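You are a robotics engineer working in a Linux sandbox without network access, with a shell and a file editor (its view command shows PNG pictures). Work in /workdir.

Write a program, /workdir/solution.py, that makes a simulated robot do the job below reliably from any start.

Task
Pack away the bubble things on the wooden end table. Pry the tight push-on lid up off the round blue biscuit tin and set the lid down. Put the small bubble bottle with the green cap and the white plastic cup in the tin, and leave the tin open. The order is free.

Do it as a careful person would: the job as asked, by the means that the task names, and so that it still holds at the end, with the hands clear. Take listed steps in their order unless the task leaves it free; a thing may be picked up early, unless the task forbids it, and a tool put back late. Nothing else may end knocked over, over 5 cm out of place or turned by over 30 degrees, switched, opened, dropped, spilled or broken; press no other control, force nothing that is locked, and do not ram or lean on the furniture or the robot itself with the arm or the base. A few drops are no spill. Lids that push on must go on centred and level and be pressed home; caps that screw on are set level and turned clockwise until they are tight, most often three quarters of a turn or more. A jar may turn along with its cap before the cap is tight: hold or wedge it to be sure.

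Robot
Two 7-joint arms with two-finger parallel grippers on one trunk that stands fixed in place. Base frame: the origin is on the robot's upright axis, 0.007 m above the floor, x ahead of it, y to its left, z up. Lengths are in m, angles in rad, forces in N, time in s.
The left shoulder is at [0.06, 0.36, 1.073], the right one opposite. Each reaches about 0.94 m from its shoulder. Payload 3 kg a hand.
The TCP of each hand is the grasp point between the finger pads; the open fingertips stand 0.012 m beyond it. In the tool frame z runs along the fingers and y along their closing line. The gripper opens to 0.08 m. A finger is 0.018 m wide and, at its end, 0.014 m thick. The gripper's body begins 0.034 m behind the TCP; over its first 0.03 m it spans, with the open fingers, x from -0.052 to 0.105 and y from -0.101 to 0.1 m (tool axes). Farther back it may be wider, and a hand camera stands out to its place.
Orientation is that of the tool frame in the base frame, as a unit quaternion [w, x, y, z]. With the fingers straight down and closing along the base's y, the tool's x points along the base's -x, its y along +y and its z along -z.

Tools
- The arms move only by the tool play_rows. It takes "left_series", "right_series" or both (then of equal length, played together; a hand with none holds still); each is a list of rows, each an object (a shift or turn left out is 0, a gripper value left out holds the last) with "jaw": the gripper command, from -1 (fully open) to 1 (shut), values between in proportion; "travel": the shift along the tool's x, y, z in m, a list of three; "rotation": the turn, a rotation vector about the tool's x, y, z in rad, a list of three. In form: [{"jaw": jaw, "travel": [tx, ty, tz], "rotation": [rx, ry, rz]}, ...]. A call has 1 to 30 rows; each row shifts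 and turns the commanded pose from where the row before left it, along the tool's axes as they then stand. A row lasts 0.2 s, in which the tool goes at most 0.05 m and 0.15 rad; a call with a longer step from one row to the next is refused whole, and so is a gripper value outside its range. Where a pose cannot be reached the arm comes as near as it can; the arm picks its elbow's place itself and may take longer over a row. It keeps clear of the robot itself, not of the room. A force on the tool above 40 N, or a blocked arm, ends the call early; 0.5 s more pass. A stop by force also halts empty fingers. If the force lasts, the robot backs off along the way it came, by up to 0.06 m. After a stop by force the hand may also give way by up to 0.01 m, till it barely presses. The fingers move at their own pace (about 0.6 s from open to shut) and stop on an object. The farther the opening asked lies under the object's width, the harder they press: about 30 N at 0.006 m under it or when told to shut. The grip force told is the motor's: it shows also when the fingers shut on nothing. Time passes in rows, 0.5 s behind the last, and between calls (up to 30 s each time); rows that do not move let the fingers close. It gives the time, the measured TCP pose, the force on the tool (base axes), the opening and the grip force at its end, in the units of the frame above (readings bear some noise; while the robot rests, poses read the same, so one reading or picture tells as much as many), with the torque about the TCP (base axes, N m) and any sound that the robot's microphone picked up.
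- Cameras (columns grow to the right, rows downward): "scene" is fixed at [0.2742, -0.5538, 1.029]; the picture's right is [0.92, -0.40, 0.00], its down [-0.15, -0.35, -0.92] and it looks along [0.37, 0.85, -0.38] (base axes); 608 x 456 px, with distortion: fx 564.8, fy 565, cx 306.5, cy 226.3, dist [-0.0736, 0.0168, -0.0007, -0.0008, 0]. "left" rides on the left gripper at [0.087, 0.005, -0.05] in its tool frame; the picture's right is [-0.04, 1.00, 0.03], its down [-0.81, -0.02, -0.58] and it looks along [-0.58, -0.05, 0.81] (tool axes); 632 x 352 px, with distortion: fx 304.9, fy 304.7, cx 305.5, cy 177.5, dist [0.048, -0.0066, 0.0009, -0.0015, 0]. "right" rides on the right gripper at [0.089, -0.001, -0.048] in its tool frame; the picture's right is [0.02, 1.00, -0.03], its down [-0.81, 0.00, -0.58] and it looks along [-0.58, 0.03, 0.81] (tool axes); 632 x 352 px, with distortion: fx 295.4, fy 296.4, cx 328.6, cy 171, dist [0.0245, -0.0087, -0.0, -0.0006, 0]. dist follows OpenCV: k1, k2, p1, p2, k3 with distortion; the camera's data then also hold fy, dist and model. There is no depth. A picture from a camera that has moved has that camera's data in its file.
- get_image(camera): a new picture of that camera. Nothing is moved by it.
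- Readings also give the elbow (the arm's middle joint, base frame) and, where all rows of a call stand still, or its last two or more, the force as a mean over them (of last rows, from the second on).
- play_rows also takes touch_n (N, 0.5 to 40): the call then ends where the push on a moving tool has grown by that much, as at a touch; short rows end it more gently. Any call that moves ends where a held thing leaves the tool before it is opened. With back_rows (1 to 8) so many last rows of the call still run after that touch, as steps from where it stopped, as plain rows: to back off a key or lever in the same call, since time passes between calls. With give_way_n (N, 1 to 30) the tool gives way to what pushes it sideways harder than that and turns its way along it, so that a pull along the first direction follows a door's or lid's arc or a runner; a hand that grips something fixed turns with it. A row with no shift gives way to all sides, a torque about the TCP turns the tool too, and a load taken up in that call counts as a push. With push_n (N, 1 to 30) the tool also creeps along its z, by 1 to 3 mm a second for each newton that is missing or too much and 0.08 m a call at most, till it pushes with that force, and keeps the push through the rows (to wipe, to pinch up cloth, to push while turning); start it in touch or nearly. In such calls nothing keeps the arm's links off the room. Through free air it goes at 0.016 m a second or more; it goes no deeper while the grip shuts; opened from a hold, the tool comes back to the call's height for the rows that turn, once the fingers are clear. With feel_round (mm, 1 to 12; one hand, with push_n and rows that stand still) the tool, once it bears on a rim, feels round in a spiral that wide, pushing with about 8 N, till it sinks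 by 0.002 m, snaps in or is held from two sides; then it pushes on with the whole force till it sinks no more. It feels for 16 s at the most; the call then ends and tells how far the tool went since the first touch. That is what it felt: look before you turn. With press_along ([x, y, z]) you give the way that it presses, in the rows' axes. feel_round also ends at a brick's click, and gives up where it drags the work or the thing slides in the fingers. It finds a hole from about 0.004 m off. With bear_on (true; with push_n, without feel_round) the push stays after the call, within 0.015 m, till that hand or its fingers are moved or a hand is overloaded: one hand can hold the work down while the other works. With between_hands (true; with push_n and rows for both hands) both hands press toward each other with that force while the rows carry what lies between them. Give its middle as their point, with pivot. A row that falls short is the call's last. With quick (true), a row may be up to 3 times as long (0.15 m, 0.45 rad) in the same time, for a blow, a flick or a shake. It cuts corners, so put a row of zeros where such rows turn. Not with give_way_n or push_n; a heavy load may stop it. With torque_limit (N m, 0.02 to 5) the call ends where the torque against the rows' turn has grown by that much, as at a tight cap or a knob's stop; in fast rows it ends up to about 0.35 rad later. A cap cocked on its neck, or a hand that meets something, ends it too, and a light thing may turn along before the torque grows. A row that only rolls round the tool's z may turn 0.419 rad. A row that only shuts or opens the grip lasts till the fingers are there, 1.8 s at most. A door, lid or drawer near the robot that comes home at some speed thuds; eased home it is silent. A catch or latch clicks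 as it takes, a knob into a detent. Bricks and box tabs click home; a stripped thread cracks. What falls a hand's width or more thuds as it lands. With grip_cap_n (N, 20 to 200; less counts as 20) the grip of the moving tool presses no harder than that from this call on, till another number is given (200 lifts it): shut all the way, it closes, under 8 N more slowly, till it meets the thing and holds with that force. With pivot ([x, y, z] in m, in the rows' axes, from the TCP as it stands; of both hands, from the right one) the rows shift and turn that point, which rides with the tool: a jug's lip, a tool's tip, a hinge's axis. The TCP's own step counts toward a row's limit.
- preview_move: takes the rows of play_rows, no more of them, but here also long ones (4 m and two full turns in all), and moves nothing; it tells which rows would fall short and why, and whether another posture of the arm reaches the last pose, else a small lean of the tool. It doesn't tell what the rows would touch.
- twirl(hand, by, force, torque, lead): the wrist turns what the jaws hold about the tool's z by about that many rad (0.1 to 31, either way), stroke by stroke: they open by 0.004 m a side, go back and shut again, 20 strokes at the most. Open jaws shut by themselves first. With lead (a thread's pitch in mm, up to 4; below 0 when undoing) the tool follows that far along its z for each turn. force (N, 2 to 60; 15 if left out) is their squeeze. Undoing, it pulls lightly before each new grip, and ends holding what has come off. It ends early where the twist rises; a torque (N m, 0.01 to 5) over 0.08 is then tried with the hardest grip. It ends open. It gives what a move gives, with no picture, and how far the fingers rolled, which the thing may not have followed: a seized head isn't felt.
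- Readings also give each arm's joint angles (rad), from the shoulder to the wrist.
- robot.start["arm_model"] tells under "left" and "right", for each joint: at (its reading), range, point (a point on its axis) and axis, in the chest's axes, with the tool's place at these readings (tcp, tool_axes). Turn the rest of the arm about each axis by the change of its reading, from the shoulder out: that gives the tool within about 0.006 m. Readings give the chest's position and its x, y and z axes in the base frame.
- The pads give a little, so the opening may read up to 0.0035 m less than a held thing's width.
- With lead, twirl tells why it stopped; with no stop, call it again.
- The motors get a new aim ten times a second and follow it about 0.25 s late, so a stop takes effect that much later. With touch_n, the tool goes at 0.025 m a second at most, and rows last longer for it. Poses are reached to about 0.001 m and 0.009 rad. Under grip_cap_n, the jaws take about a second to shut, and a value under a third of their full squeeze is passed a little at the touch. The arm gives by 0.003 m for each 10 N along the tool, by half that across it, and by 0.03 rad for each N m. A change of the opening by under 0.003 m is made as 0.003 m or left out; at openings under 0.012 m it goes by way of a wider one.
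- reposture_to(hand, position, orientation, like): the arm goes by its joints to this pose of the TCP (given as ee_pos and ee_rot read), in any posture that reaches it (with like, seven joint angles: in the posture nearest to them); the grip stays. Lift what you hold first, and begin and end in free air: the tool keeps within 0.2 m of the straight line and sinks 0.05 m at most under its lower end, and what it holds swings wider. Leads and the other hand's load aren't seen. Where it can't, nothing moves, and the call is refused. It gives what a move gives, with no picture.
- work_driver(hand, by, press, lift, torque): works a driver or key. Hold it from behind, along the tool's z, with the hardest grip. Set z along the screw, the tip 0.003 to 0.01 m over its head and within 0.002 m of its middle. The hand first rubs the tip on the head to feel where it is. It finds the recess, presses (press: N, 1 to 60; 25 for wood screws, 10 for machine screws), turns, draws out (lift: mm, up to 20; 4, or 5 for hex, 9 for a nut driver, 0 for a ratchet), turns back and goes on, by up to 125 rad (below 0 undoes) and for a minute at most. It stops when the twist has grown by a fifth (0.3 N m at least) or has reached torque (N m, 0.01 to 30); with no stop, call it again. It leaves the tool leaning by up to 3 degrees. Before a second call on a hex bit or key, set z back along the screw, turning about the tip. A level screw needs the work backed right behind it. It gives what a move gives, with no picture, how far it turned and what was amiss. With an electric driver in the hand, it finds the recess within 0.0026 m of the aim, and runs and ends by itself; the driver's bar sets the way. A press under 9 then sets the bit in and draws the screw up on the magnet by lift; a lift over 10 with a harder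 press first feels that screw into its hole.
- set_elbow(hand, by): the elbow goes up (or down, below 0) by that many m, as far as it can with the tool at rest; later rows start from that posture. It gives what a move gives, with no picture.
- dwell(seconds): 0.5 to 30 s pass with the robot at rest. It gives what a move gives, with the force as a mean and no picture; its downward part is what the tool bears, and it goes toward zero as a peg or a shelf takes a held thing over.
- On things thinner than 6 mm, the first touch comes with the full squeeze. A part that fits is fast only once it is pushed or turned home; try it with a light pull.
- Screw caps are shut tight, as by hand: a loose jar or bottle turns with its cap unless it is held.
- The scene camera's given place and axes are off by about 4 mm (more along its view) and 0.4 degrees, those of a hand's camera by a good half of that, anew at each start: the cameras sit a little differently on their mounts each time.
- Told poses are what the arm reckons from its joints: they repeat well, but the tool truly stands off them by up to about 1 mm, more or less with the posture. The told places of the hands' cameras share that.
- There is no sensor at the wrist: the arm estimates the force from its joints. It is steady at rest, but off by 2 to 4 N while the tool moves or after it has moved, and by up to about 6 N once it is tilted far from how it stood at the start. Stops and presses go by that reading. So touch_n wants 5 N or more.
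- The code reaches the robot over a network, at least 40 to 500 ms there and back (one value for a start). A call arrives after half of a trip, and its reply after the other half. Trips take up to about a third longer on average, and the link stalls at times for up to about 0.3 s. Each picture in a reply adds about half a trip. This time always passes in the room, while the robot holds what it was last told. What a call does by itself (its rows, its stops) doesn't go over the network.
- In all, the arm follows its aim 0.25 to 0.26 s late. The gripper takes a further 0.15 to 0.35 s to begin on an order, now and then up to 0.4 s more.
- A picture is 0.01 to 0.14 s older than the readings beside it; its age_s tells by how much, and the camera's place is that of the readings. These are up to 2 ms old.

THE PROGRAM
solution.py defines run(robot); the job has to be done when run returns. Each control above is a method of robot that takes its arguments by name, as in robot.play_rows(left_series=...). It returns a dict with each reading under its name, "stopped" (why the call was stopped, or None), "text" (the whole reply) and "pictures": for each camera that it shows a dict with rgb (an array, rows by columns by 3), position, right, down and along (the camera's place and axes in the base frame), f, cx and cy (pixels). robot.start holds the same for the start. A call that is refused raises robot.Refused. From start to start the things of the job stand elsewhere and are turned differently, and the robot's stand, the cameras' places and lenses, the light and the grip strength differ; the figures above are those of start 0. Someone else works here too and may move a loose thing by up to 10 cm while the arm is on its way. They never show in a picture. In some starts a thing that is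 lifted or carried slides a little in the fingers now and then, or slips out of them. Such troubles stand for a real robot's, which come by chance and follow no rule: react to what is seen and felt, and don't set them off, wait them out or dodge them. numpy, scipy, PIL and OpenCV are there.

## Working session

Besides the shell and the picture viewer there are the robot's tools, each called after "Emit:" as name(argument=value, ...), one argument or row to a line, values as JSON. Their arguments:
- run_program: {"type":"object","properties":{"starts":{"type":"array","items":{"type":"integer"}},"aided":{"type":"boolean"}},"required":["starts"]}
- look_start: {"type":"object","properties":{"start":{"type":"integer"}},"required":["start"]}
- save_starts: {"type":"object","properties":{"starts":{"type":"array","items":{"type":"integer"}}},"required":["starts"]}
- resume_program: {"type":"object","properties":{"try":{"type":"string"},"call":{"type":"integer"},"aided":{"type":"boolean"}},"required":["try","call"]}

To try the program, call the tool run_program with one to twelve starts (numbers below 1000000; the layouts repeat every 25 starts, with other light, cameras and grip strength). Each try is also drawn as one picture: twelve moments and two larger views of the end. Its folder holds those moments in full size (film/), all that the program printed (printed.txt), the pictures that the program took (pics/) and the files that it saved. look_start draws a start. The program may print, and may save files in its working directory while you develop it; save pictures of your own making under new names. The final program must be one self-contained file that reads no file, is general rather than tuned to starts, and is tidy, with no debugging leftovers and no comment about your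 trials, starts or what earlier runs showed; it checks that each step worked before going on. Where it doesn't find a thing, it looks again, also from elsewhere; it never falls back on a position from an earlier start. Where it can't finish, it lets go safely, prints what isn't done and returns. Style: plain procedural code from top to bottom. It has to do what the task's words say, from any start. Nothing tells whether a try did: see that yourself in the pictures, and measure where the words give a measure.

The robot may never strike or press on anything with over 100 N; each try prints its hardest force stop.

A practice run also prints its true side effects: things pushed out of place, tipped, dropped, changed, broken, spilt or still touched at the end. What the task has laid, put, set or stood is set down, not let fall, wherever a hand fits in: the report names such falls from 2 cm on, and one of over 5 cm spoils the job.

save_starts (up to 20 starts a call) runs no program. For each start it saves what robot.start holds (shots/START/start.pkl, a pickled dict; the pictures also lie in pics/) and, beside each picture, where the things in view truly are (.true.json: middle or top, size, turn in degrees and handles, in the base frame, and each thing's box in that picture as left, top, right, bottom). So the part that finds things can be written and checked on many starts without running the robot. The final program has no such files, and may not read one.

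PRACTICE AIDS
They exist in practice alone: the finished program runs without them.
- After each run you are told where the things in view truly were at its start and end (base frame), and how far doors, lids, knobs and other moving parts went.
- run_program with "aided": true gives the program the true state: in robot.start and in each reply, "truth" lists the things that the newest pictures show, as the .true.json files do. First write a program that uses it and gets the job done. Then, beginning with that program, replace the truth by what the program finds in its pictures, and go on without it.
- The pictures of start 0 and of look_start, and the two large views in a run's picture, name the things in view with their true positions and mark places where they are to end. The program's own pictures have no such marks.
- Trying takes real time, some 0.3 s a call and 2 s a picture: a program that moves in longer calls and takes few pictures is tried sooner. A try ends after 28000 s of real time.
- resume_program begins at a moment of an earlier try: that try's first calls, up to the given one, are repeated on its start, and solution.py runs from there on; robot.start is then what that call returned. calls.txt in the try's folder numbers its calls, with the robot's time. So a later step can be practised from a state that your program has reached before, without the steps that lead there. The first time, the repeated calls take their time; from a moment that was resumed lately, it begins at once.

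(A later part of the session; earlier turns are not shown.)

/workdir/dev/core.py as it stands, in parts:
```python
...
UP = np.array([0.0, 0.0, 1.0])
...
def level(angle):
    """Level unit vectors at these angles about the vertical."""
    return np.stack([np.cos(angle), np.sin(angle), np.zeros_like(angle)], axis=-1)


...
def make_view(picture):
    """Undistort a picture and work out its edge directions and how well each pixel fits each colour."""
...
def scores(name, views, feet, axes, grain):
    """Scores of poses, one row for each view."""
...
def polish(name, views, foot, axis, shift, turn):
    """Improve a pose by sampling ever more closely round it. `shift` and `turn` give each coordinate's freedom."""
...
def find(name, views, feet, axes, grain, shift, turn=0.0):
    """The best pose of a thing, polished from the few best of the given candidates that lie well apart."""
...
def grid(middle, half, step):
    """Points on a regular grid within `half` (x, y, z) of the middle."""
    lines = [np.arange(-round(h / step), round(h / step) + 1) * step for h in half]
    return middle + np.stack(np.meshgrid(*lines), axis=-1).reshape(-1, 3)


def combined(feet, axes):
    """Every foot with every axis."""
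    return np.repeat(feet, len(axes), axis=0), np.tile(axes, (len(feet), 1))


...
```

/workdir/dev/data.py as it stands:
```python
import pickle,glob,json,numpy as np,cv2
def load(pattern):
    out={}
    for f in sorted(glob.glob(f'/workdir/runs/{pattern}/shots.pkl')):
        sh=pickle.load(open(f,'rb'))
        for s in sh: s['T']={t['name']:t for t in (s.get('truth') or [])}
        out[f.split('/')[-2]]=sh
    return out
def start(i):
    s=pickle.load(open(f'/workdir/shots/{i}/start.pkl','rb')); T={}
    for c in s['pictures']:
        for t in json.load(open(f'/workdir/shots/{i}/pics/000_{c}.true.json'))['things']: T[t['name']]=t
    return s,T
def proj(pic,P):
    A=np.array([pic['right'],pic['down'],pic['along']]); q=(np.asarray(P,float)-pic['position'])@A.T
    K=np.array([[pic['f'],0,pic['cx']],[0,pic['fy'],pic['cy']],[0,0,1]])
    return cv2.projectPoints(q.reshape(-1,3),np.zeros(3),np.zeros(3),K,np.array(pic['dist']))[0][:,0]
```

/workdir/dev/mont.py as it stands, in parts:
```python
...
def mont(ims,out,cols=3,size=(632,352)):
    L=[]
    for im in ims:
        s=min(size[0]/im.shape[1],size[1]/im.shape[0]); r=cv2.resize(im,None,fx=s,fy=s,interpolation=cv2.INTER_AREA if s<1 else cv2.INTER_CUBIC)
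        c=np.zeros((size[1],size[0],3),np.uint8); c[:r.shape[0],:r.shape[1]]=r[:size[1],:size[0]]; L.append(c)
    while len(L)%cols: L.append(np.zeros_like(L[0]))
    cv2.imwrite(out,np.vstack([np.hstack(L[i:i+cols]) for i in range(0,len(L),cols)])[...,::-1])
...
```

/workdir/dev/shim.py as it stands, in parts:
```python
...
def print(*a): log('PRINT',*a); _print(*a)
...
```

```bash
cd /workdir && head -12 runs/010_start124/log.txt | cut -c1-250; head -9 runs/010_start118/log.txt | cut -c1-250; cat > dev/t10.py <<'E'
import sys; sys.path.insert(0,'/workdir/dev')
from data import *; import see; from see import *; from mont import mont
np.set_printoptions(precision=2,suppress=True,linewidth=220)
def foot(T,n): t=T[n]; return np.array([*t['centre'][:2],t['foot_top_z'][0]])
ims=[]
for k,sh in {**load('009*'),**load('010*')}.items():
    T={}
    for s in sh[:6]: T.update(s['T'])
    c=foot(T,'biscuit tin'); ty=np.radians(T['biscuit tin']['yaw']+7); tc=c+0.05*level(ty)
    V=[make_view(s['pic']) for s in sh[:3]]
    tin=polish('tin',V,c+[.002,.002,.002],UP,.004,0.); tin2=polish('tin',V[:2],c+[.002,.002,.002],UP,.004,0.)
    F,A=combined(grid(tin['foot'],(.2,.2,0),.015),level(np.radians(np.arange(0,180,3))))
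    tb=find('table',V,F,A,.02,(.008,.008,0),(.03,.03,0)); tb2=polish('table',V,tb['foot'],tb['axis'],.005,(.02,.02,0))
    far=(np.linalg.norm((F-tc)[:,:2],axis=1)>.06)|(abs(A@level(ty))<.97); fb=find('table',V,F[far],A[far],.02,(.008,.008,0),(.03,.03,0))
    print(f"{k[4:]:9} tinz {1000*(tin['foot']-c)[2]:.1f} {1000*(tin2['foot']-c)[2]:.1f} table",1000*(tb['foot']-tc),scores('table',V,tb['foot'][None],tb['axis'],.003)[:,0],scores('table',V,tb['foot'][None],tb['axis'],.008)[:,0],'free',1000*(tb2['foot']-tc),'%.2f'%tb2['score'],'false',np.round(1000*(fb['foot']-tc)[:2]),'%.2f %.2f'%(fb['score'],fb['total']))
    if k[9:] in('124','118','105'):
        for s in sh[:3]:
            im=s['pic']['rgb'].copy(); P=[tb['foot']+a*.24*tb['axis']+b*.27*np.cross(UP,tb['axis']) for a,b in((1,1),(1,-1),(-1,-1),(-1,1))]
            L=np.vstack([np.linspace(P[i],P[(i+1)%4],15) for i in range(4)])
            for u in proj(s['pic'],L):
                if abs(u).max()<2000: cv2.circle(im,tuple(int(round(x)) for x in u),1,(255,0,0),-1)
            ims.append(im)
mont(ims,'dev/z.png')
E
python3 dev/t10.py
```

```text
  13.9 search 3 tin [0.618 0.051 0.535] ax [0. 0. 1.] score 0.83 total 2.38 ERR [-0.9  3.2  5.1] tilt 0 0.2s
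  13.9 search 3 lid [0.617 0.05  0.606] ax [0. 0. 1.] score 0.86 total 2.40 ERR [-1.6  1.8  3.6] tilt 0 0.3s
  13.9 search 3 cup [ 0.761 -0.035  0.535] ax [0. 0. 1.] score 0.91 total 2.47 ERR [-2.2  3.6  4.6] tilt 0 0.2s
  13.9 search 3 bottle [ 0.591 -0.204  0.535] ax [0. 0. 1.] score 0.73 total 1.89 ERR [-0.6  2.2  4.6] tilt 0 0.3s
  13.9 PLAN ['lid', 'cup', 'bottle'] ('lid', False, 'left', np.float64(0.0), array([ 0.617,  0.05 ,  0.637, -0.524,  0.   ,  0.   ]), np.float64(0.02), array([ 0.414, -0.011,  0.566, -0.873,  0.   ,  0.   ]), np.float64(0.013)) table [0.652 0.017 0.5
  18.2 near 1 lid [0.616 0.055 0.606] ax [0. 0. 1.] score 0.69 total 0.69 ERR [-2.5  6.6  3.6] tilt 0
  19.2 near 1 lid [0.615 0.054 0.606] ax [0. 0. 1.] score 0.68 total 0.68 ERR [-3.7  5.6  3.6] tilt 0
  24.7   play left 24 None [0.6153, 0.0547, 0.6319] w 0.08 F [-0.2, -0.8, 2.6] stopped in row 24 (left hand): the force on the tool changed by as much as was asked; the  []
  24.7 feel [ 0.615  0.054  0.637 -0.524  0.     0.   ] short -0.0047
  26.9   play left 1 1 [0.6158, 0.0547, 0.6323] w 0.0195 F [0.4, -0.2, 0.6]  ['heard: pop']
  29.6 tinbase [1.043 1.16 ] [0.684 0.667 0.359 0.494]
  33.2 grip lid [0.031 0.   ] -> [0.031 0.   ] true tilt 1 rel [ 0.004 -0.005 -0.015]
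   9.2 search 3 tin [0.646 0.171 0.525] ax [0. 0. 1.] score 0.92 total 2.61 ERR [5.8 0.7 0.5] tilt 0 0.2s
   9.2 search 3 lid [0.646 0.17  0.596] ax [0. 0. 1.] score 0.88 total 2.53 ERR [ 5.5 -0.1  0. ] tilt 0 0.3s
   9.2 search 3 cup [ 0.619 -0.115  0.525] ax [0. 0. 1.] score 0.93 total 2.75 ERR [ 4.2 -1.4  0. ] tilt 0 0.2s
   9.2 search 3 bottle [ 0.689 -0.037  0.525] ax [0. 0. 1.] score 0.73 total 2.05 ERR [ 4.8 -1.2  1. ] tilt 0 0.3s
   9.2 PLAN ['lid', 'cup', 'bottle'] ('lid', False, 'left', np.float64(0.0), array([ 0.646,  0.17 ,  0.627, -0.349,  0.   ,  0.   ]), np.float64(0.02), array([ 0.46 ,  0.066,  0.556, -0.524,  0.   ,  0.   ]), np.float64(0.014)) table [0.684 0.136 0.5
  14.3 near 1 lid [0.644 0.171 0.596] ax [0. 0. 1.] score 0.72 total 0.72 ERR [4.2 0.5 0. ] tilt 0
  15.6 near 1 lid [0.645 0.17  0.596] ax [0. 0. 1.] score 0.73 total 0.73 ERR [4.6 0.  0. ] tilt 0
  21.2   play left 24 None [0.6432, 0.1703, 0.6268] w 0.0799 F [1.4, -0.1, 1.6] stopped in row 22 (left hand): the force on the tool changed by as much as was asked; the  []
  21.2 feel [ 0.645  0.17   0.627 -0.349  0.     0.   ] short -0.0002
start0    tinz 1.4 0.4 table [-1.14 -5.18  1.35] [0.68 0.68 0.61] [0.72 0.76 0.65] free [ 0.84 -2.04 -2.73] 0.78 false [ 11. -45.] 0.54 1.44
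start7    tinz 5.1 -2.6 table [-1.62 -5.68  5.11] [0.61 0.39 0.26] [0.66 0.46 0.29] free [ 6.66 -2.32 -7.75] 0.77 false [ 17. -45.] 0.43 1.01
start10   tinz -1.3 -0.9 table [ 2.1  -0.52 -1.3 ] [0.65 0.76 0.35] [0.69 0.82 0.42] free [-1.53  3.28 -7.92] 0.74 false [  6. -42.] 0.55 1.51
start100  tinz 2.4 0.9 table [ 1.28 -6.6   2.38] [0.58 0.61 0.31] [0.65 0.7  0.33] free [-0.48 -5.34 -4.97] 0.73 false [ 14. -48.] 0.52 1.25
start101  tinz 3.9 1.0 table [ 4.   -1.84  3.94] [0.47 0.51 0.17] [0.54 0.62 0.16] free [ 3.1  -2.61 -3.35] 0.66 false [-43.   2.] 0.42 1.08
start102  tinz 8.6 3.7 table [-11.78  -6.76   8.61] [0.54 0.56 0.22] [0.63 0.65 0.24] free [-1.06  0.83 -2.33] 0.76 false [35. -9.] 0.45 1.16
start103  tinz 1.6 7.9 table [ 0.68 -6.64  1.58] [0.69 0.76 0.26] [0.72 0.77 0.37] free [ 1.76 -2.5  -4.79] 0.77 false [ 15. -46.] 0.56 1.37
start104  tinz -3.1 -2.9 table [ 1.77 -1.5  -3.08] [0.73 0.49 0.16] [0.75 0.52 0.23] free [ 1.37  1.42 -9.78] 0.67 false [  8. -43.] 0.41 1.00
start105  tinz 5.1 3.0 table [ -4.13 -10.11   5.08] [0.4  0.65 0.36] [0.51 0.74 0.41] free [-1.02 -3.83 -9.01] 0.74 false [  3. -47.] 0.47 1.20
start106  tinz -1.2 -0.4 table [ 0.52 -3.5  -1.21] [0.71 0.8  0.5 ] [0.7  0.79 0.62] free [ 0.55 -0.86 -7.89] 0.80 false [  9. -46.] 0.57 1.48
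start108  tinz 4.9 5.8 table [ 2.28 -6.94  4.88] [0.43 0.52 0.27] [0.51 0.69 0.38] free [-0.03 -3.4  -3.96] 0.70 false [ 10. -48.] 0.51 1.24
start109  tinz -2.5 4.3 table [ 3.6  -0.93 -2.49] [0.35 0.67 0.26] [0.44 0.69 0.45] free [  3.71  -0.15 -10.8 ] 0.51 false [-20. -35.] 0.40 1.07
start118  tinz 1.1 -3.0 table [ 2.83 -6.25  1.05] [0.55 0.62 0.73] [0.61 0.74 0.72] free [ 5.07 -1.16 -6.76] 0.75 false [ 17. -39.] 0.48 1.34
start124  tinz 4.7 -2.3 table [-3.7   3.43  4.66] [0.44 0.42 0.43] [0.51 0.48 0.43] free [-1.03 -0.14 -3.23] 0.61 false [  7. -45.] 0.50 1.19
```

View /workdir/dev/z.png

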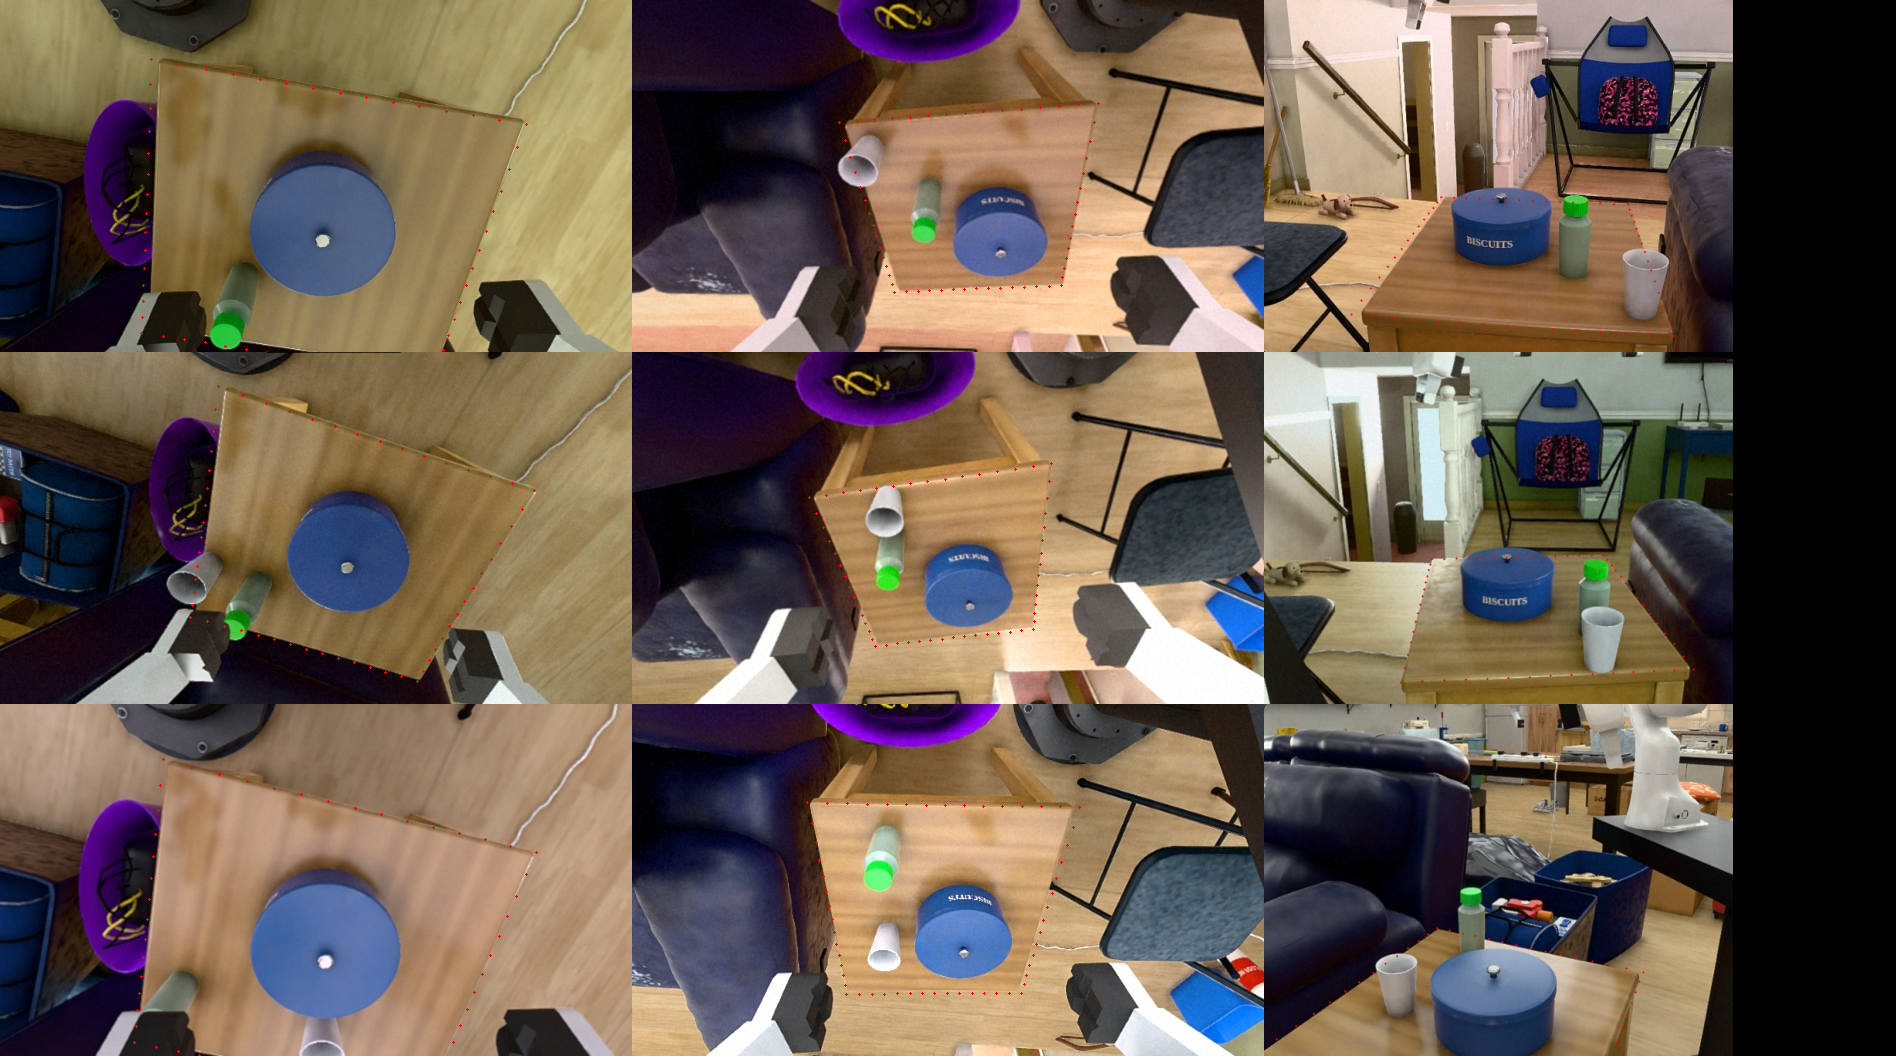

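```bash
cd /workdir && cat dev/see.py
```

```text
"""Take the lid off the biscuit tin, set it on the table, and stand the cup and the bubble bottle in the tin.

Things are found by fitting their known round outlines to the cameras' pictures. A thing's pose is its
"foot" (the middle of its underside) and its "axis" (from the foot towards its top).
"""
import cv2
import numpy as np
from scipy.spatial.transform import Rotation

UP = np.array([0.0, 0.0, 1.0])

# Sizes of the things, in m.
TABLE_HALF = np.array([0.24, 0.27])
TIN_RADIUS, TIN_HEIGHT, TIN_FLOOR = 0.098, 0.085, 0.004
LID_RADIUS, LID_SEAT, LID_FACE = 0.101, 0.071, 0.018

# A shape is a stack of bands: (low, radius there, high, radius there, colour, upper end).
# The upper end is "open" (a rim), "shut" (a face of the band's colour) or "covered" by the next band.
SHAPES = {
    "cup": [(0.0, 0.0235, 0.090, 0.0335, "white", "open")],
    "bottle": [(0.0, 0.028, 0.100, 0.028, "pale", "covered"), (0.116, 0.0212, 0.140, 0.0212, "green", "shut")],
    "tin": [(0.0, TIN_RADIUS, TIN_HEIGHT, TIN_RADIUS, "blue", "open")],
    "lid": [(0.0, LID_RADIUS, 0.015, LID_RADIUS, "blue", "shut"), (0.029, 0.0105, 0.032, 0.0105, None, "open")],
    "tin base": [(0.0, TIN_RADIUS, 0.03, TIN_RADIUS, "blue", "covered")],
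}
SEEN = 0.45  # the least score at which a thing counts as seen


# ---------------------------------------------------------------- seeing

def unit(v):
    return v / np.maximum(np.linalg.norm(v, axis=-1, keepdims=True), 1e-9)


def level(angle):
    """Level unit vectors at these angles about the vertical."""
    return np.stack([np.cos(angle), np.sin(angle), np.zeros_like(angle)], axis=-1)


def ramp(x, zero, one):
    return np.clip((x - zero) / (one - zero), 0, 1)


def make_view(picture):
    """Undistort a picture and work out its edge directions and how well each pixel fits each colour."""
    lens = np.array([[picture["f"], 0, picture["cx"]], [0, picture.get("fy", picture["f"]), picture["cy"]], [0, 0, 1]])
    rgb = np.ascontiguousarray(picture["rgb"], dtype=np.float32)
    maps = cv2.initUndistortRectifyMap(lens, np.array(picture.get("dist", np.zeros(5)), float), None, lens,
                                       rgb.shape[1::-1], cv2.CV_32FC1)
    rgb = cv2.remap(rgb, *maps, cv2.INTER_LINEAR, borderMode=cv2.BORDER_REPLICATE)
    red, green, blue = cv2.split(np.log(cv2.GaussianBlur(rgb, (0, 0), 0.9) + 12))
    light, warm, tint = (red + green + blue) / 3, red - blue, green - (red + blue) / 2
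    edges = 0
    for channel in (light, warm, tint):
        gx, gy = cv2.Sobel(channel, -1, 1, 0, scale=0.125), cv2.Sobel(channel, -1, 0, 1, scale=0.125)
        edges = edges + cv2.merge([gx * gx - gy * gy, 2 * gx * gy, gx * gx + gy * gy])
    plain = ramp(abs(warm), 0.36, 0.14)
    colours = {"blue": ramp(-warm, 0.25, 0.55) * ramp(light, 3.5, 3.9) * ramp(abs(tint), 0.5, 0.3),
               "green": ramp(np.minimum(green - red, green - blue), 0.25, 0.55),
               "white": plain * ramp(abs(tint), 0.16, 0.08) * ramp(light, 3.9, 4.5),
               "pale": plain * ramp(tint, 0.02, 0.1) * ramp(light, 3.7, 4.1)}
    turn = np.array([picture["right"], picture["down"], picture["along"]], float)
    return {"eye": np.array(picture["position"], float), "matrix": lens @ turn, "f": picture["f"],
            "edges": edges, "colours": colours, "fields": {}}


def project(view, points):
    q = (points - view["eye"]) @ view["matrix"].T
    pixels = q[..., :2] / np.maximum(q[..., 2:], 1e-3)
    return np.where(q[..., 2:] > 0.01, np.clip(pixels, -1e4, 1e4), -1e4).astype(np.float32)


def sample(image, pixels):
    return cv2.remap(image, pixels, None, cv2.INTER_LINEAR, borderMode=cv2.BORDER_CONSTANT)


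def edge_match(view, points, tangents, grain):
    """From -1 to 1 for each point: does an edge run along the tangent within about `grain` metres of it?"""
    distance = np.linalg.norm(points[:, 0].mean(axis=0) - view["eye"])
    blur = 2 ** (round(2 * np.log2(np.clip(0.5 * grain * view["f"] / distance, 0.5, 8))) / 2)
    if blur not in view["fields"]:
        tensor = cv2.GaussianBlur(view["edges"], (0, 0), blur)
        view["fields"][blur] = tensor[..., :2] / (tensor[..., 2:] + 0.0012 / (1 + blur))
    pixels = project(view, points)
    way = unit(project(view, points + 0.002 * tangents) - pixels)
    field = sample(view["fields"][blur], pixels)
    return field[..., 0] * (way[..., 1] ** 2 - way[..., 0] ** 2) - field[..., 1] * 2 * way[..., 0] * way[..., 1]


def shape_score(name, view, feet, axes, grain):
    """How well the view shows the named shape at each pose: 0 for not at all, near 1 for plainly."""
    sight = view["eye"] - feet
    above = np.sum(sight * axes, axis=1, keepdims=True)
    aside = np.linalg.norm(sight - above * axes, axis=1, keepdims=True)
    front = unit(sight - above * axes)
    frames = np.stack([front, np.cross(axes, front), axes], axis=1)

    def turned(angle, radius, height):
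        angle, radius, height = np.broadcast_arrays(angle, radius, height)
        return np.stack([radius * np.cos(angle), radius * np.sin(angle), height], axis=-1) @ frames

    def colour_share(colour, angle, radius, height):
        return sample(view["colours"][colour], project(view, feet[:, None] + turned(angle, radius, height))).mean(axis=1)

    ring = np.linspace(-np.pi, np.pi, 24, endpoint=False)[None] + np.pi / 24
    part = np.tile(np.linspace(0.08, 0.92, 6), 2)[None]
    side = np.repeat([-1.0, 1.0], 6)[None]
    points, tangents, weights, colours = [], [], [], []
    for low, r_low, high, r_high, colour, end in SHAPES[name]:
        slope = (r_high - r_low) / (high - low)
        spread = np.arccos(np.clip((r_low + slope * (above - low)) / np.maximum(aside, 1e-6), -1, 1))
        heights, radii = low + part * (high - low), r_low + part * (r_high - r_low)
        near = abs(ring) < spread
        for height, radius, shown in ((low, r_low, near | ((above < low) & (low == 0))),
                                      (high, r_high, near | (above > high) & (end != "covered"))):
            points.append(turned(ring, radius, height))
            tangents.append(turned(ring + np.pi / 2, 1.0, 0.0))
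            weights.append(shown * np.sqrt(radius) / 4)
        points.append(turned(side * spread, radii, heights))
        tangents.append(turned(side * spread, slope, 1.0))
        weights.append((spread > 0.05) * np.ones_like(part) * (high - low))
        if colour:
            inside = colour_share(colour, side * spread * (0.8 - 0.6 * part[:, ::-1]), radii, heights)
            if end == "shut":
                inside = (inside + 2 * colour_share(colour, ring[:, ::2], 0.8 * r_high, high)) / 3
            colours.append(inside - 0.7 * colour_share(colour, side * spread, radii + 0.004 + grain, heights))
    weights = np.hstack(weights)
    match = edge_match(view, feet[:, None] + np.hstack(points), np.hstack(tangents), grain)
    return 0.65 * (match * weights).sum(axis=1) / (weights.sum(axis=1) + 1e-9) + 0.35 * np.mean(colours, axis=0)


def table_score(view, middles, axes, grain):
    """The same for the table top's four edges; `axes` run along its shorter side."""
    along, across = axes[:, None], np.cross(UP, axes)[:, None]
    steps = np.linspace(-0.92, 0.92, 14)[None, :, None]
    points, tangents = [], []
    for sign in (-1, 1):
        points += [sign * TABLE_HALF[0] * along + steps * TABLE_HALF[1] * across,
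                   sign * TABLE_HALF[1] * across + steps * TABLE_HALF[0] * along]
        tangents += [across + 0 * steps, along + 0 * steps]
    return edge_match(view, middles[:, None] + np.hstack(points), np.hstack(tangents), grain).mean(axis=1)


def scores(name, views, feet, axes, grain):
    """Scores of poses, one row for each view."""
    axes = np.broadcast_to(axes, feet.shape)
    chunks = [slice(i, i + 3000) for i in range(0, len(feet), 3000)]
    return np.array([np.concatenate([table_score(view, feet[c], axes[c], grain) if name == "table" else
                                     shape_score(name, view, feet[c], axes[c], grain) for c in chunks])
                     for view in views])


def polish(name, views, foot, axis, shift, turn):
    """Improve a pose by sampling ever more closely round it. `shift` and `turn` give each coordinate's freedom."""
    random = np.random.default_rng(0)
    pose, spread = np.r_[foot, axis], np.r_[np.ones(3) * shift, np.ones(3) * turn]
    for grain in (0.006, 0.006, 0.004, 0.003, 0.002, 0.0015, 0.001, 0.001):
        tries = pose + spread * random.standard_normal((40 * np.count_nonzero(spread), 6))
        tries[0] = pose
        tries[:, 3:] = unit(tries[:, 3:])
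        best = tries[np.argsort(-scores(name, views, tries[:, :3], tries[:, 3:], grain).sum(axis=0))[:len(tries) // 8]]
        pose, spread = best.mean(axis=0), np.where(spread > 0, 0.35 * spread + 0.75 * best.std(axis=0), 0)
    foot, axis = pose[:3], unit(pose[3:])
    each = scores(name, views, foot[None], axis, 0.003)[:, 0]
    return {"foot": foot, "axis": axis, "score": np.sort(each)[-2:].mean(), "total": each.sum()}


def colour_votes(name, views, feet, axes):
    """A quick first test of many poses: how many points inside the shape show its colour."""
    side = unit(np.cross(axes, [0.0, 0.6, 0.8]))
    votes = np.zeros(len(feet))
    for low, r_low, high, r_high, colour, _ in SHAPES[name]:
        for i, way in enumerate([side, -side, np.cross(axes, side), np.cross(side, axes)] if colour else []):
            points = feet + (low + (0.3, 0.8)[i % 2] * (high - low)) * axes + 0.7 * r_low * way
            for view in views:
                pixels = project(view, points)[:, None]
                votes += np.concatenate([sample(view["colours"][colour], pixels[k:k + 30000])[:, 0]
                                         for k in range(0, len(pixels), 30000)])
    return votes


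def find(name, views, feet, axes, grain, shift, turn=0.0):
    """The best pose of a thing, polished from the few best of the given candidates that lie well apart."""
    axes = np.broadcast_to(axes, feet.shape)
    if name in SHAPES:
        likely = np.argsort(-colour_votes(name, views, feet, axes))[:3000]
        feet, axes = feet[likely], axes[likely]
    total = scores(name, views, feet, axes, grain).sum(axis=0)
    found = []
    for _ in range(3):
        i = np.argmax(total)
        found.append(polish(name, views, feet[i], axes[i], shift, turn))
        total[np.linalg.norm(feet - feet[i], axis=1) + 0.05 * np.linalg.norm(axes - axes[i], axis=1) < 0.02] = -np.inf
    return max(found, key=lambda thing: thing["total"])


def grid(middle, half, step):
    """Points on a regular grid within `half` (x, y, z) of the middle."""
    lines = [np.arange(-round(h / step), round(h / step) + 1) * step for h in half]
    return middle + np.stack(np.meshgrid(*lines), axis=-1).reshape(-1, 3)


def combined(feet, axes):
    """Every foot with every axis."""
    return np.repeat(feet, len(axes), axis=0), np.tile(axes, (len(feet), 1))
```

```bash
cd /workdir && sed -n 1,330p dev/act.py
```

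```text
# ---------------------------------------------------------------- moving
# A pose of the tool is (x, y, z, yaw, pitch, roll), with the three angles counted from fingers straight down.

DOWN = np.diag([-1.0, 1.0, -1.0])
SHOULDERS = {"left": np.array([0.06, 0.36, 1.073]), "right": np.array([0.06, -0.36, 1.073])}
OTHER = {"left": "right", "right": "left"}
TRAVEL_HEIGHT = 0.24  # over the table, the hand is clear of all that stands on it


def heading(hand, points):
    """The direction from a hand's shoulder to each point."""
    return np.arctan2(points[..., 1] - SHOULDERS[hand][1], points[..., 0] - SHOULDERS[hand][0])


def tool_axes(poses):
    return Rotation.from_euler("ZYX", poses[..., 3:]).as_matrix() @ DOWN


def tool_pose(job):
    reading, hand = job["reading"], job["hand"]
    axes = Rotation.from_quat(np.roll(reading[hand + "_ee_rot"], -1)).as_matrix()
    return np.r_[reading[hand + "_ee_pos"], Rotation.from_matrix(axes @ DOWN).as_euler("ZYX")]


def shifted(poses, shift):
    return poses + np.concatenate([shift, 0 * shift], axis=-1)


def raised(pose, z):
    return np.r_[pose[:2], max(pose[2], z), pose[3:]]


def backed_off(poses, distance):
    """Poses drawn back as steeply as can be without moving along the fingers' closing line."""
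    closing = tool_axes(poses)[..., 1]
    return shifted(poses, distance * unit(UP - closing[..., 2:] * closing))


def rows_through(poses, step, turn):
    rows = []
    for start, end in zip(poses, poses[1:]):
        count = int(max(np.linalg.norm(end[:3] - start[:3]) / step, abs(end[3:] - start[3:]).sum() / turn)) + 1
        axes = tool_axes(np.linspace(start, end, count + 1))
        for before, after in zip(axes, axes[1:]):
            rows.append({"travel": ((end[:3] - start[:3]) @ before / count).tolist(),
                         "rotation": Rotation.from_matrix(before.T @ after).as_rotvec().tolist()})
    return rows


def play(job, rows, **options):
    for i in range(0, len(rows), 30):
        job["reading"] = job["robot"].play_rows(**{job["hand"] + "_series": rows[i:i + 30]}, **options)
        if job["reading"]["stopped"]:
            break


def is_at(job, pose, within):
    error = tool_pose(job) - pose
    return np.linalg.norm(error[:3]) < within and abs(error[3:]).max() < 10 * within


def move(job, pose, step=0.04, **options):
    """Go straight to the pose, and tell whether the hand got there."""
    if not is_at(job, pose, 0.0005):
        play(job, rows_through([tool_pose(job), pose], step, 0.12), **options)
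    return is_at(job, pose, 0.005)


def travel(job, pose):
    """Take the empty hand to the pose; over more than a short way, above everything on the table."""
    safe = job["table"]["foot"][2] + TRAVEL_HEIGHT
    stops = [pose] if is_at(job, pose, 0.02) else [raised(tool_pose(job), safe), raised(pose, safe), pose]
    return all(move(job, stop) for stop in stops)


def feel_down(job, pose, beyond):
    """Go gently down to the pose and a little beyond until something is touched; tell how far short that was."""
    for _ in range(2):
        move(job, backed_off(pose, -beyond), 0.005, touch_n=6)
        short = tool_pose(job)[2] - pose[2]
        if short < 0.005:
            break
    return short


def in_reach(job, stops):
    rows = rows_through([tool_pose(job)] + stops, 0.3, 0.6)
    return "fall short" not in job["robot"].preview_move(**{job["hand"] + "_series": rows})["text"]


def rest(job, yaw):
    """Draw the hand back high near its shoulder, with its camera facing along the yaw."""
    place = SHOULDERS[job["hand"]] + 0.36 * level(job["bearings"][job["hand"]]) - 0.07 * UP
    move(job, np.r_[place, yaw, 0, 0])


def use_hand(job, hand):
    """Make this the working hand. The other one rests where it overlooks the table."""
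    if hand != job["hand"]:
        resting = SHOULDERS[job["hand"]] + 0.27 * level(job["bearings"][job["hand"]])
        way = job["table"]["foot"] - resting
        move(job, raised(tool_pose(job), job["table"]["foot"][2] + TRAVEL_HEIGHT))
        rest(job, np.arctan2(way[1], way[0]))
        job["hand"] = hand


# ---------------------------------------------------------------- surveying

SWINGS = (0.0, 0.8, -0.8)  # the sides from which the table is looked at in turn


def look(job, *cameras):
    return [make_view(job["robot"].get_image(camera=camera)["pictures"][camera]) for camera in cameras]


def overview(job, swing):
    """Views of the table: from the working hand held high over it and, the first time, from the other cameras."""
    middle = job["table"]["foot"]
    yaw = heading(job["hand"], middle) + swing
    travel(job, np.r_[middle - 0.16 * level(yaw) + 0.43 * UP, yaw, 0.26, 0])
    return look(job, job["hand"]) if swing else look(job, job["hand"], OTHER[job["hand"]], "scene")


def find_table(job):
    """Find the tin anywhere before the robot, and then the table top under it."""
    space = grid(np.array([0.6, 0.0, 0.55]), (0.39, 0.81, 0.24), 0.03)
    tin = find("tin", [make_view(p) for p in job["reading"]["pictures"].values()], space, UP, 0.03, 0.015)
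    for swing in SWINGS:
        if tin["score"] < SEEN:
            for job["hand"] in SHOULDERS:
                rest(job, swing)
            tin = find("tin", look(job, "left", "right", "scene"), space, UP, 0.03, 0.015)
    if tin["score"] < SEEN:
        raise RuntimeError("the biscuit tin isn't to be seen")
    job["table"] = tin
    job["hand"] = "right" if tin["foot"][1] > 0 else "left"
    use_hand(job, OTHER[job["hand"]])
    views = []
    for swing in SWINGS:
        views += overview(job, swing)
        tin = polish("tin", views, tin["foot"], UP, 0.004, 0.0)
        poses = combined(grid(tin["foot"], (0.2, 0.2, 0), 0.015), level(np.radians(np.arange(0, 180, 3))))
        table = find("table", views, *poses, 0.02, (0.008, 0.008, 0), (0.03, 0.03, 0))
        if table["score"] > SEEN:
            job["table"] = table
            return
    raise RuntimeError("the table's edges aren't to be made out")


def is_upright(thing):
    return thing["axis"][2] > 0.985


def from_tin(job, feet):
    return np.linalg.norm(feet[..., :2] - job["things"]["tin"]["foot"][:2], axis=-1)


def search(job, name, views):
    """Look for a thing over the whole table: standing or, failing that, fallen over."""
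    floor = grid(job["table"]["foot"], (0.36, 0.36, 0), 0.012 if name in ("tin", "lid") else 0.008)
    if name == "lid":
        seat = job["things"]["tin"]["foot"] + LID_SEAT * UP
        mouth = project(views[0], grid(seat + LID_FACE * UP, (0.06, 0.06, 0), 0.02))
        if sample(views[0]["colours"]["blue"], mouth[None]).mean() > 0.5:
            floor = np.vstack([floor, grid(seat, (0.012, 0.012, 0), 0.012)])
    elif name != "tin":
        floor[from_tin(job, floor) < TIN_RADIUS, 2] += TIN_FLOOR
    best = find(name, views, floor, UP, 0.01, (0.005, 0.005, 0))
    if name == "tin" or best["score"] > 0.65:
        return best
    around = level(np.radians(np.arange(0, 360, 15)))
    if name == "lid":
        axes = np.vstack([UP] + [UP * np.cos(lean) + around * np.sin(lean) for lean in (0.25, 0.5, 0.75)])
        feet = grid(job["table"]["foot"] + 0.06 * UP, (0.3, 0.3, 0.04), 0.02)
        fallen = find(name, views, *combined(feet, axes), 0.02, 0.008, (0.08, 0.08, 0))
    else:
        low, r_low, high, r_high = SHAPES[name][0][:4]
        axes = unit(around + UP * (r_high - r_low) / (high - low))
        fallen = find(name, views, *combined(floor + r_low * UP, axes), 0.01, (0.005, 0.005, 0), (0.08, 0.08, 0))
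    return fallen if fallen["total"] > 1.1 * best["total"] else best


def search_near(name, views, known):
    """Look for a thing again within a hand's width of where it was, at the same height and lying as it did."""
    turn = 0.0 if is_upright(known) else (0.05, 0.05, 0)
    return find(name, views, grid(known["foot"], (0.12, 0.12, 0), 0.005), known["axis"], 0.006, (0.003, 0.003, 0), turn)


def survey(job):
    """Find where everything is now. What doesn't show is looked for again from other sides."""
    views, job["unseen"] = look(job, job["hand"]) if job["things"] else [], ["tin", "lid", "cup", "bottle"]
    for swing in SWINGS:
        views = overview(job, swing) + views
        for name in list(job["unseen"]):
            if name == "tin" or "tin" not in job["unseen"]:
                thing = search(job, name, views)
                if thing["score"] > SEEN:
                    job["things"][name] = thing
                    job["unseen"].remove(name)
        if not job["unseen"]:
            return
    if "tin" in job["unseen"]:
        raise RuntimeError("the biscuit tin isn't to be seen")


# ---------------------------------------------------------------- planning
# A grip is (height, angle): how far above the thing's foot the fingers take it, and how far they slant to its axis.

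HANDLING = {
    "lid": {"height": 0.031, "angles": (0, 12, -12), "hover": 0.10, "force": 200, "widths": (0.014, 0.026)},
    "cup": {"height": 0.076, "angles": (0, 8, 16, 24, 32, 45, 55, -12, -45, -55, -65), "hover": 0.06, "force": 20,
            "widths": (0.048, 0.072)},
    "bottle": {"height": 0.128, "angles": (0, 8, 16, 24, 32, 45, 55, 65, -12, -45, -55, -65), "hover": 0.06,
               "force": 200, "widths": (0.034, 0.06)},
}
# What has to be kept clear of: (inner radius, outer radius, top). The cup and the bottle get a margin.
SOLIDS = {"tin": [(0.094, TIN_RADIUS, TIN_HEIGHT)], "lid": [(-1, LID_RADIUS, LID_FACE), (-1, 0.011, 0.032)],
          "cup": [(-1, 0.04, 0.09)], "bottle": [(-1, 0.035, 0.112), (-1, 0.028, 0.14)]}
AMPLE_ROOM, LEAST_ROOM = 0.02, 0.002
SPINS = np.radians(np.arange(-180, 180, 10))


def block(x, y, z, step):
    lines = [np.linspace(a, b, int((b - a) / step) + 2) for a, b in (x, y, z)]
    return np.stack(np.meshgrid(*lines), axis=-1).reshape(-1, 3)


def hand_points():
    """The open hand in the tool frame: fingers, body, camera and wrist."""
    finger = np.vstack([block((-0.01, 0.01), (0.04, 0.054), (-0.005, 0.012), 0.015),
                        block((-0.011, 0.011), (0.04, 0.066), (-0.03, -0.017), 0.015)])
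    return np.vstack([finger, finger * [1, -1, 1],
                      block((-0.022, 0.022), (-0.101, 0.101), (-0.048, -0.034), 0.012),
                      block((-0.032, 0.032), (-0.101, 0.101), (-0.1, -0.07), 0.025),
                      block((-0.052, -0.04), (-0.018, 0.018), (-0.083, -0.044), 0.02),
                      block((0.065, 0.12), (-0.025, 0.025), (-0.075, -0.04), 0.02),
                      block((-0.06, 0.06), (-0.06, 0.06), (-0.27, -0.12), 0.045)])


def outline(name):
    """Points on a thing's ends in its own frame; the first is its foot."""
    points = [np.zeros((1, 3))]
    for low, r_low, high, r_high, _, _ in SHAPES[name]:
        for height, radius in ((low, r_low), (high, r_high)):
            points += [r * level(SPINS[::1 if r > 0.05 else 3]) + height * UP for r in np.arange(radius, 0.01, -0.04)]
    return np.vstack(points)


def held_points(name, grip):
    """A thing's outline in the tool frame, set forward as far as it takes to clear the palm."""
    points = (outline(name) - grip[0] * UP) @ tool_axes(np.array([0, 0, 0, 0, -grip[1], 0]))
    return points + max(0.0, -0.031 - points[:, 2].min()) * UP


def holding_poses(name, grip, feet, axis, spins):
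    """Poses of the tool that hold a thing by the grip: for each foot, one for each spin about the thing's axis."""
    lean = Rotation.from_euler("ZY", [np.arctan2(axis[1], axis[0]), np.arccos(min(axis[2], 1.0))])
    turns = lean * Rotation.from_euler("ZY", [[spin, -grip[1]] for spin in spins])
    places = feet[:, None] - turns.as_matrix() @ DOWN @ held_points(name, grip)[0]
    return np.concatenate(np.broadcast_arrays(places, turns.as_euler("ZYX")), axis=-1).reshape(-1, 6)


def in_world(points, poses):
    return poses[:, None, :3] + points @ tool_axes(poses).transpose(0, 2, 1)


def inset(job, points):
    """How far inside the table's edges each point lies."""
    along = job["table"]["axis"]
    return (TABLE_HALF - abs((points - job["table"]["foot"]) @ np.array([along, np.cross(UP, along)]).T)).min(axis=-1)


def room_among_things(job, name, points):
    """For each set of points, its least distance from any thing but the named one."""
    room = np.full(len(points), np.inf)
    for other, thing in job["things"].items():
        if other != name:
            height = (points - thing["foot"]) @ thing["axis"]
            radius = np.linalg.norm(points - thing["foot"] - height[..., None] * thing["axis"], axis=-1)
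            for inner, outer, top in SOLIDS[other]:
                across, along = np.maximum(radius - outer, inner - radius), np.maximum(height - top, -0.005 - height)
                gap = np.where((across > 0) & (along > 0), np.hypot(across, along), np.maximum(across, along))
                room = np.minimum(room, gap.min(axis=-1))
    return room


def room_for_hand(job, name, poses):
    """The hand's clearance from the things, from the table top and from furniture that may stand beside it."""
    points = in_world(hand_points(), poses)
    height = points[..., 2] - job["table"]["foot"][2]
    beside = np.maximum(inset(job, points) + 0.06, height - 0.21)
    return np.minimum(room_among_things(job, name, points), np.minimum(height, beside).min(axis=-1))


def free_spots(job, name, in_tin):
    """Feet on which the thing could stand, in the tin or on the table, and the room it has there."""
    if in_tin:
        feet = job["things"]["tin"]["foot"] + TIN_FLOOR * UP + np.vstack([r * level(SPINS[::2]) for r in (0.04, 0.048)])
    else:
        feet = grid(job["table"]["foot"], (0.26, 0.26, 0), 0.007 if name == "lid" else 0.02)
        feet = feet[(inset(job, feet) > 0.073) & (from_tin(job, feet) > TIN_RADIUS + SHAPES[name][0][1])]
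    room = room_among_things(job, name, feet[:, None] + outline(name))
    if not in_tin:
        room = np.minimum(room, inset(job, feet) - 0.073)
    return feet[room > LEAST_ROOM], room[room > LEAST_ROOM]


def ranked_holds(job, name, hand, grip, feet, axis, room):
    """Ways for the hand to hold the thing at any of the feet, the roomiest and least contorted first."""
    poses = holding_poses(name, grip, feet, axis, SPINS)
    fingers = np.tile(tool_axes(poses[:len(SPINS)])[:, :, 2], (len(feet), 1))
    wrist = poses[:, :3] - 0.207 * fingers - SHOULDERS[hand]
    ahead = np.sum(wrist * fingers, axis=1)
    stretch = np.hypot(ahead, np.linalg.norm(wrist - ahead[:, None] * fingers, axis=1) - 0.088)
    twist, slant = abs(poses[:, 3] - heading(hand, poses)), np.arccos(np.clip(-fingers[:, 2], -1, 1))
    way = np.linalg.norm(poses[:, :2] - job["things"][name]["foot"][:2], axis=1)
    cost = 0.003 * twist + 0.008 * slant + 0.01 * way + 0.05 * np.maximum(stretch - 0.66, 0)
    room = np.minimum(np.repeat(room, len(SPINS)), AMPLE_ROOM)
    usable = np.flatnonzero((stretch < 0.705) & (twist < 1.95) & (slant < 1.2))
    usable = usable[np.argsort((cost - room)[usable])[:200]]
    if len(usable):
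        for distance in (0.0, 0.03) if axis[2] < 1 else (0.0,):
            room[usable] = np.minimum(room[usable], room_for_hand(job, name, backed_off(poses[usable], distance)))
    holds = [{"pose": poses[i], "spin": SPINS[i % len(SPINS)], "room": room[i], "merit": room[i] - cost[i]}
             for i in usable if room[i] > LEAST_ROOM]
    return sorted(holds, key=lambda hold: -hold["merit"])
```

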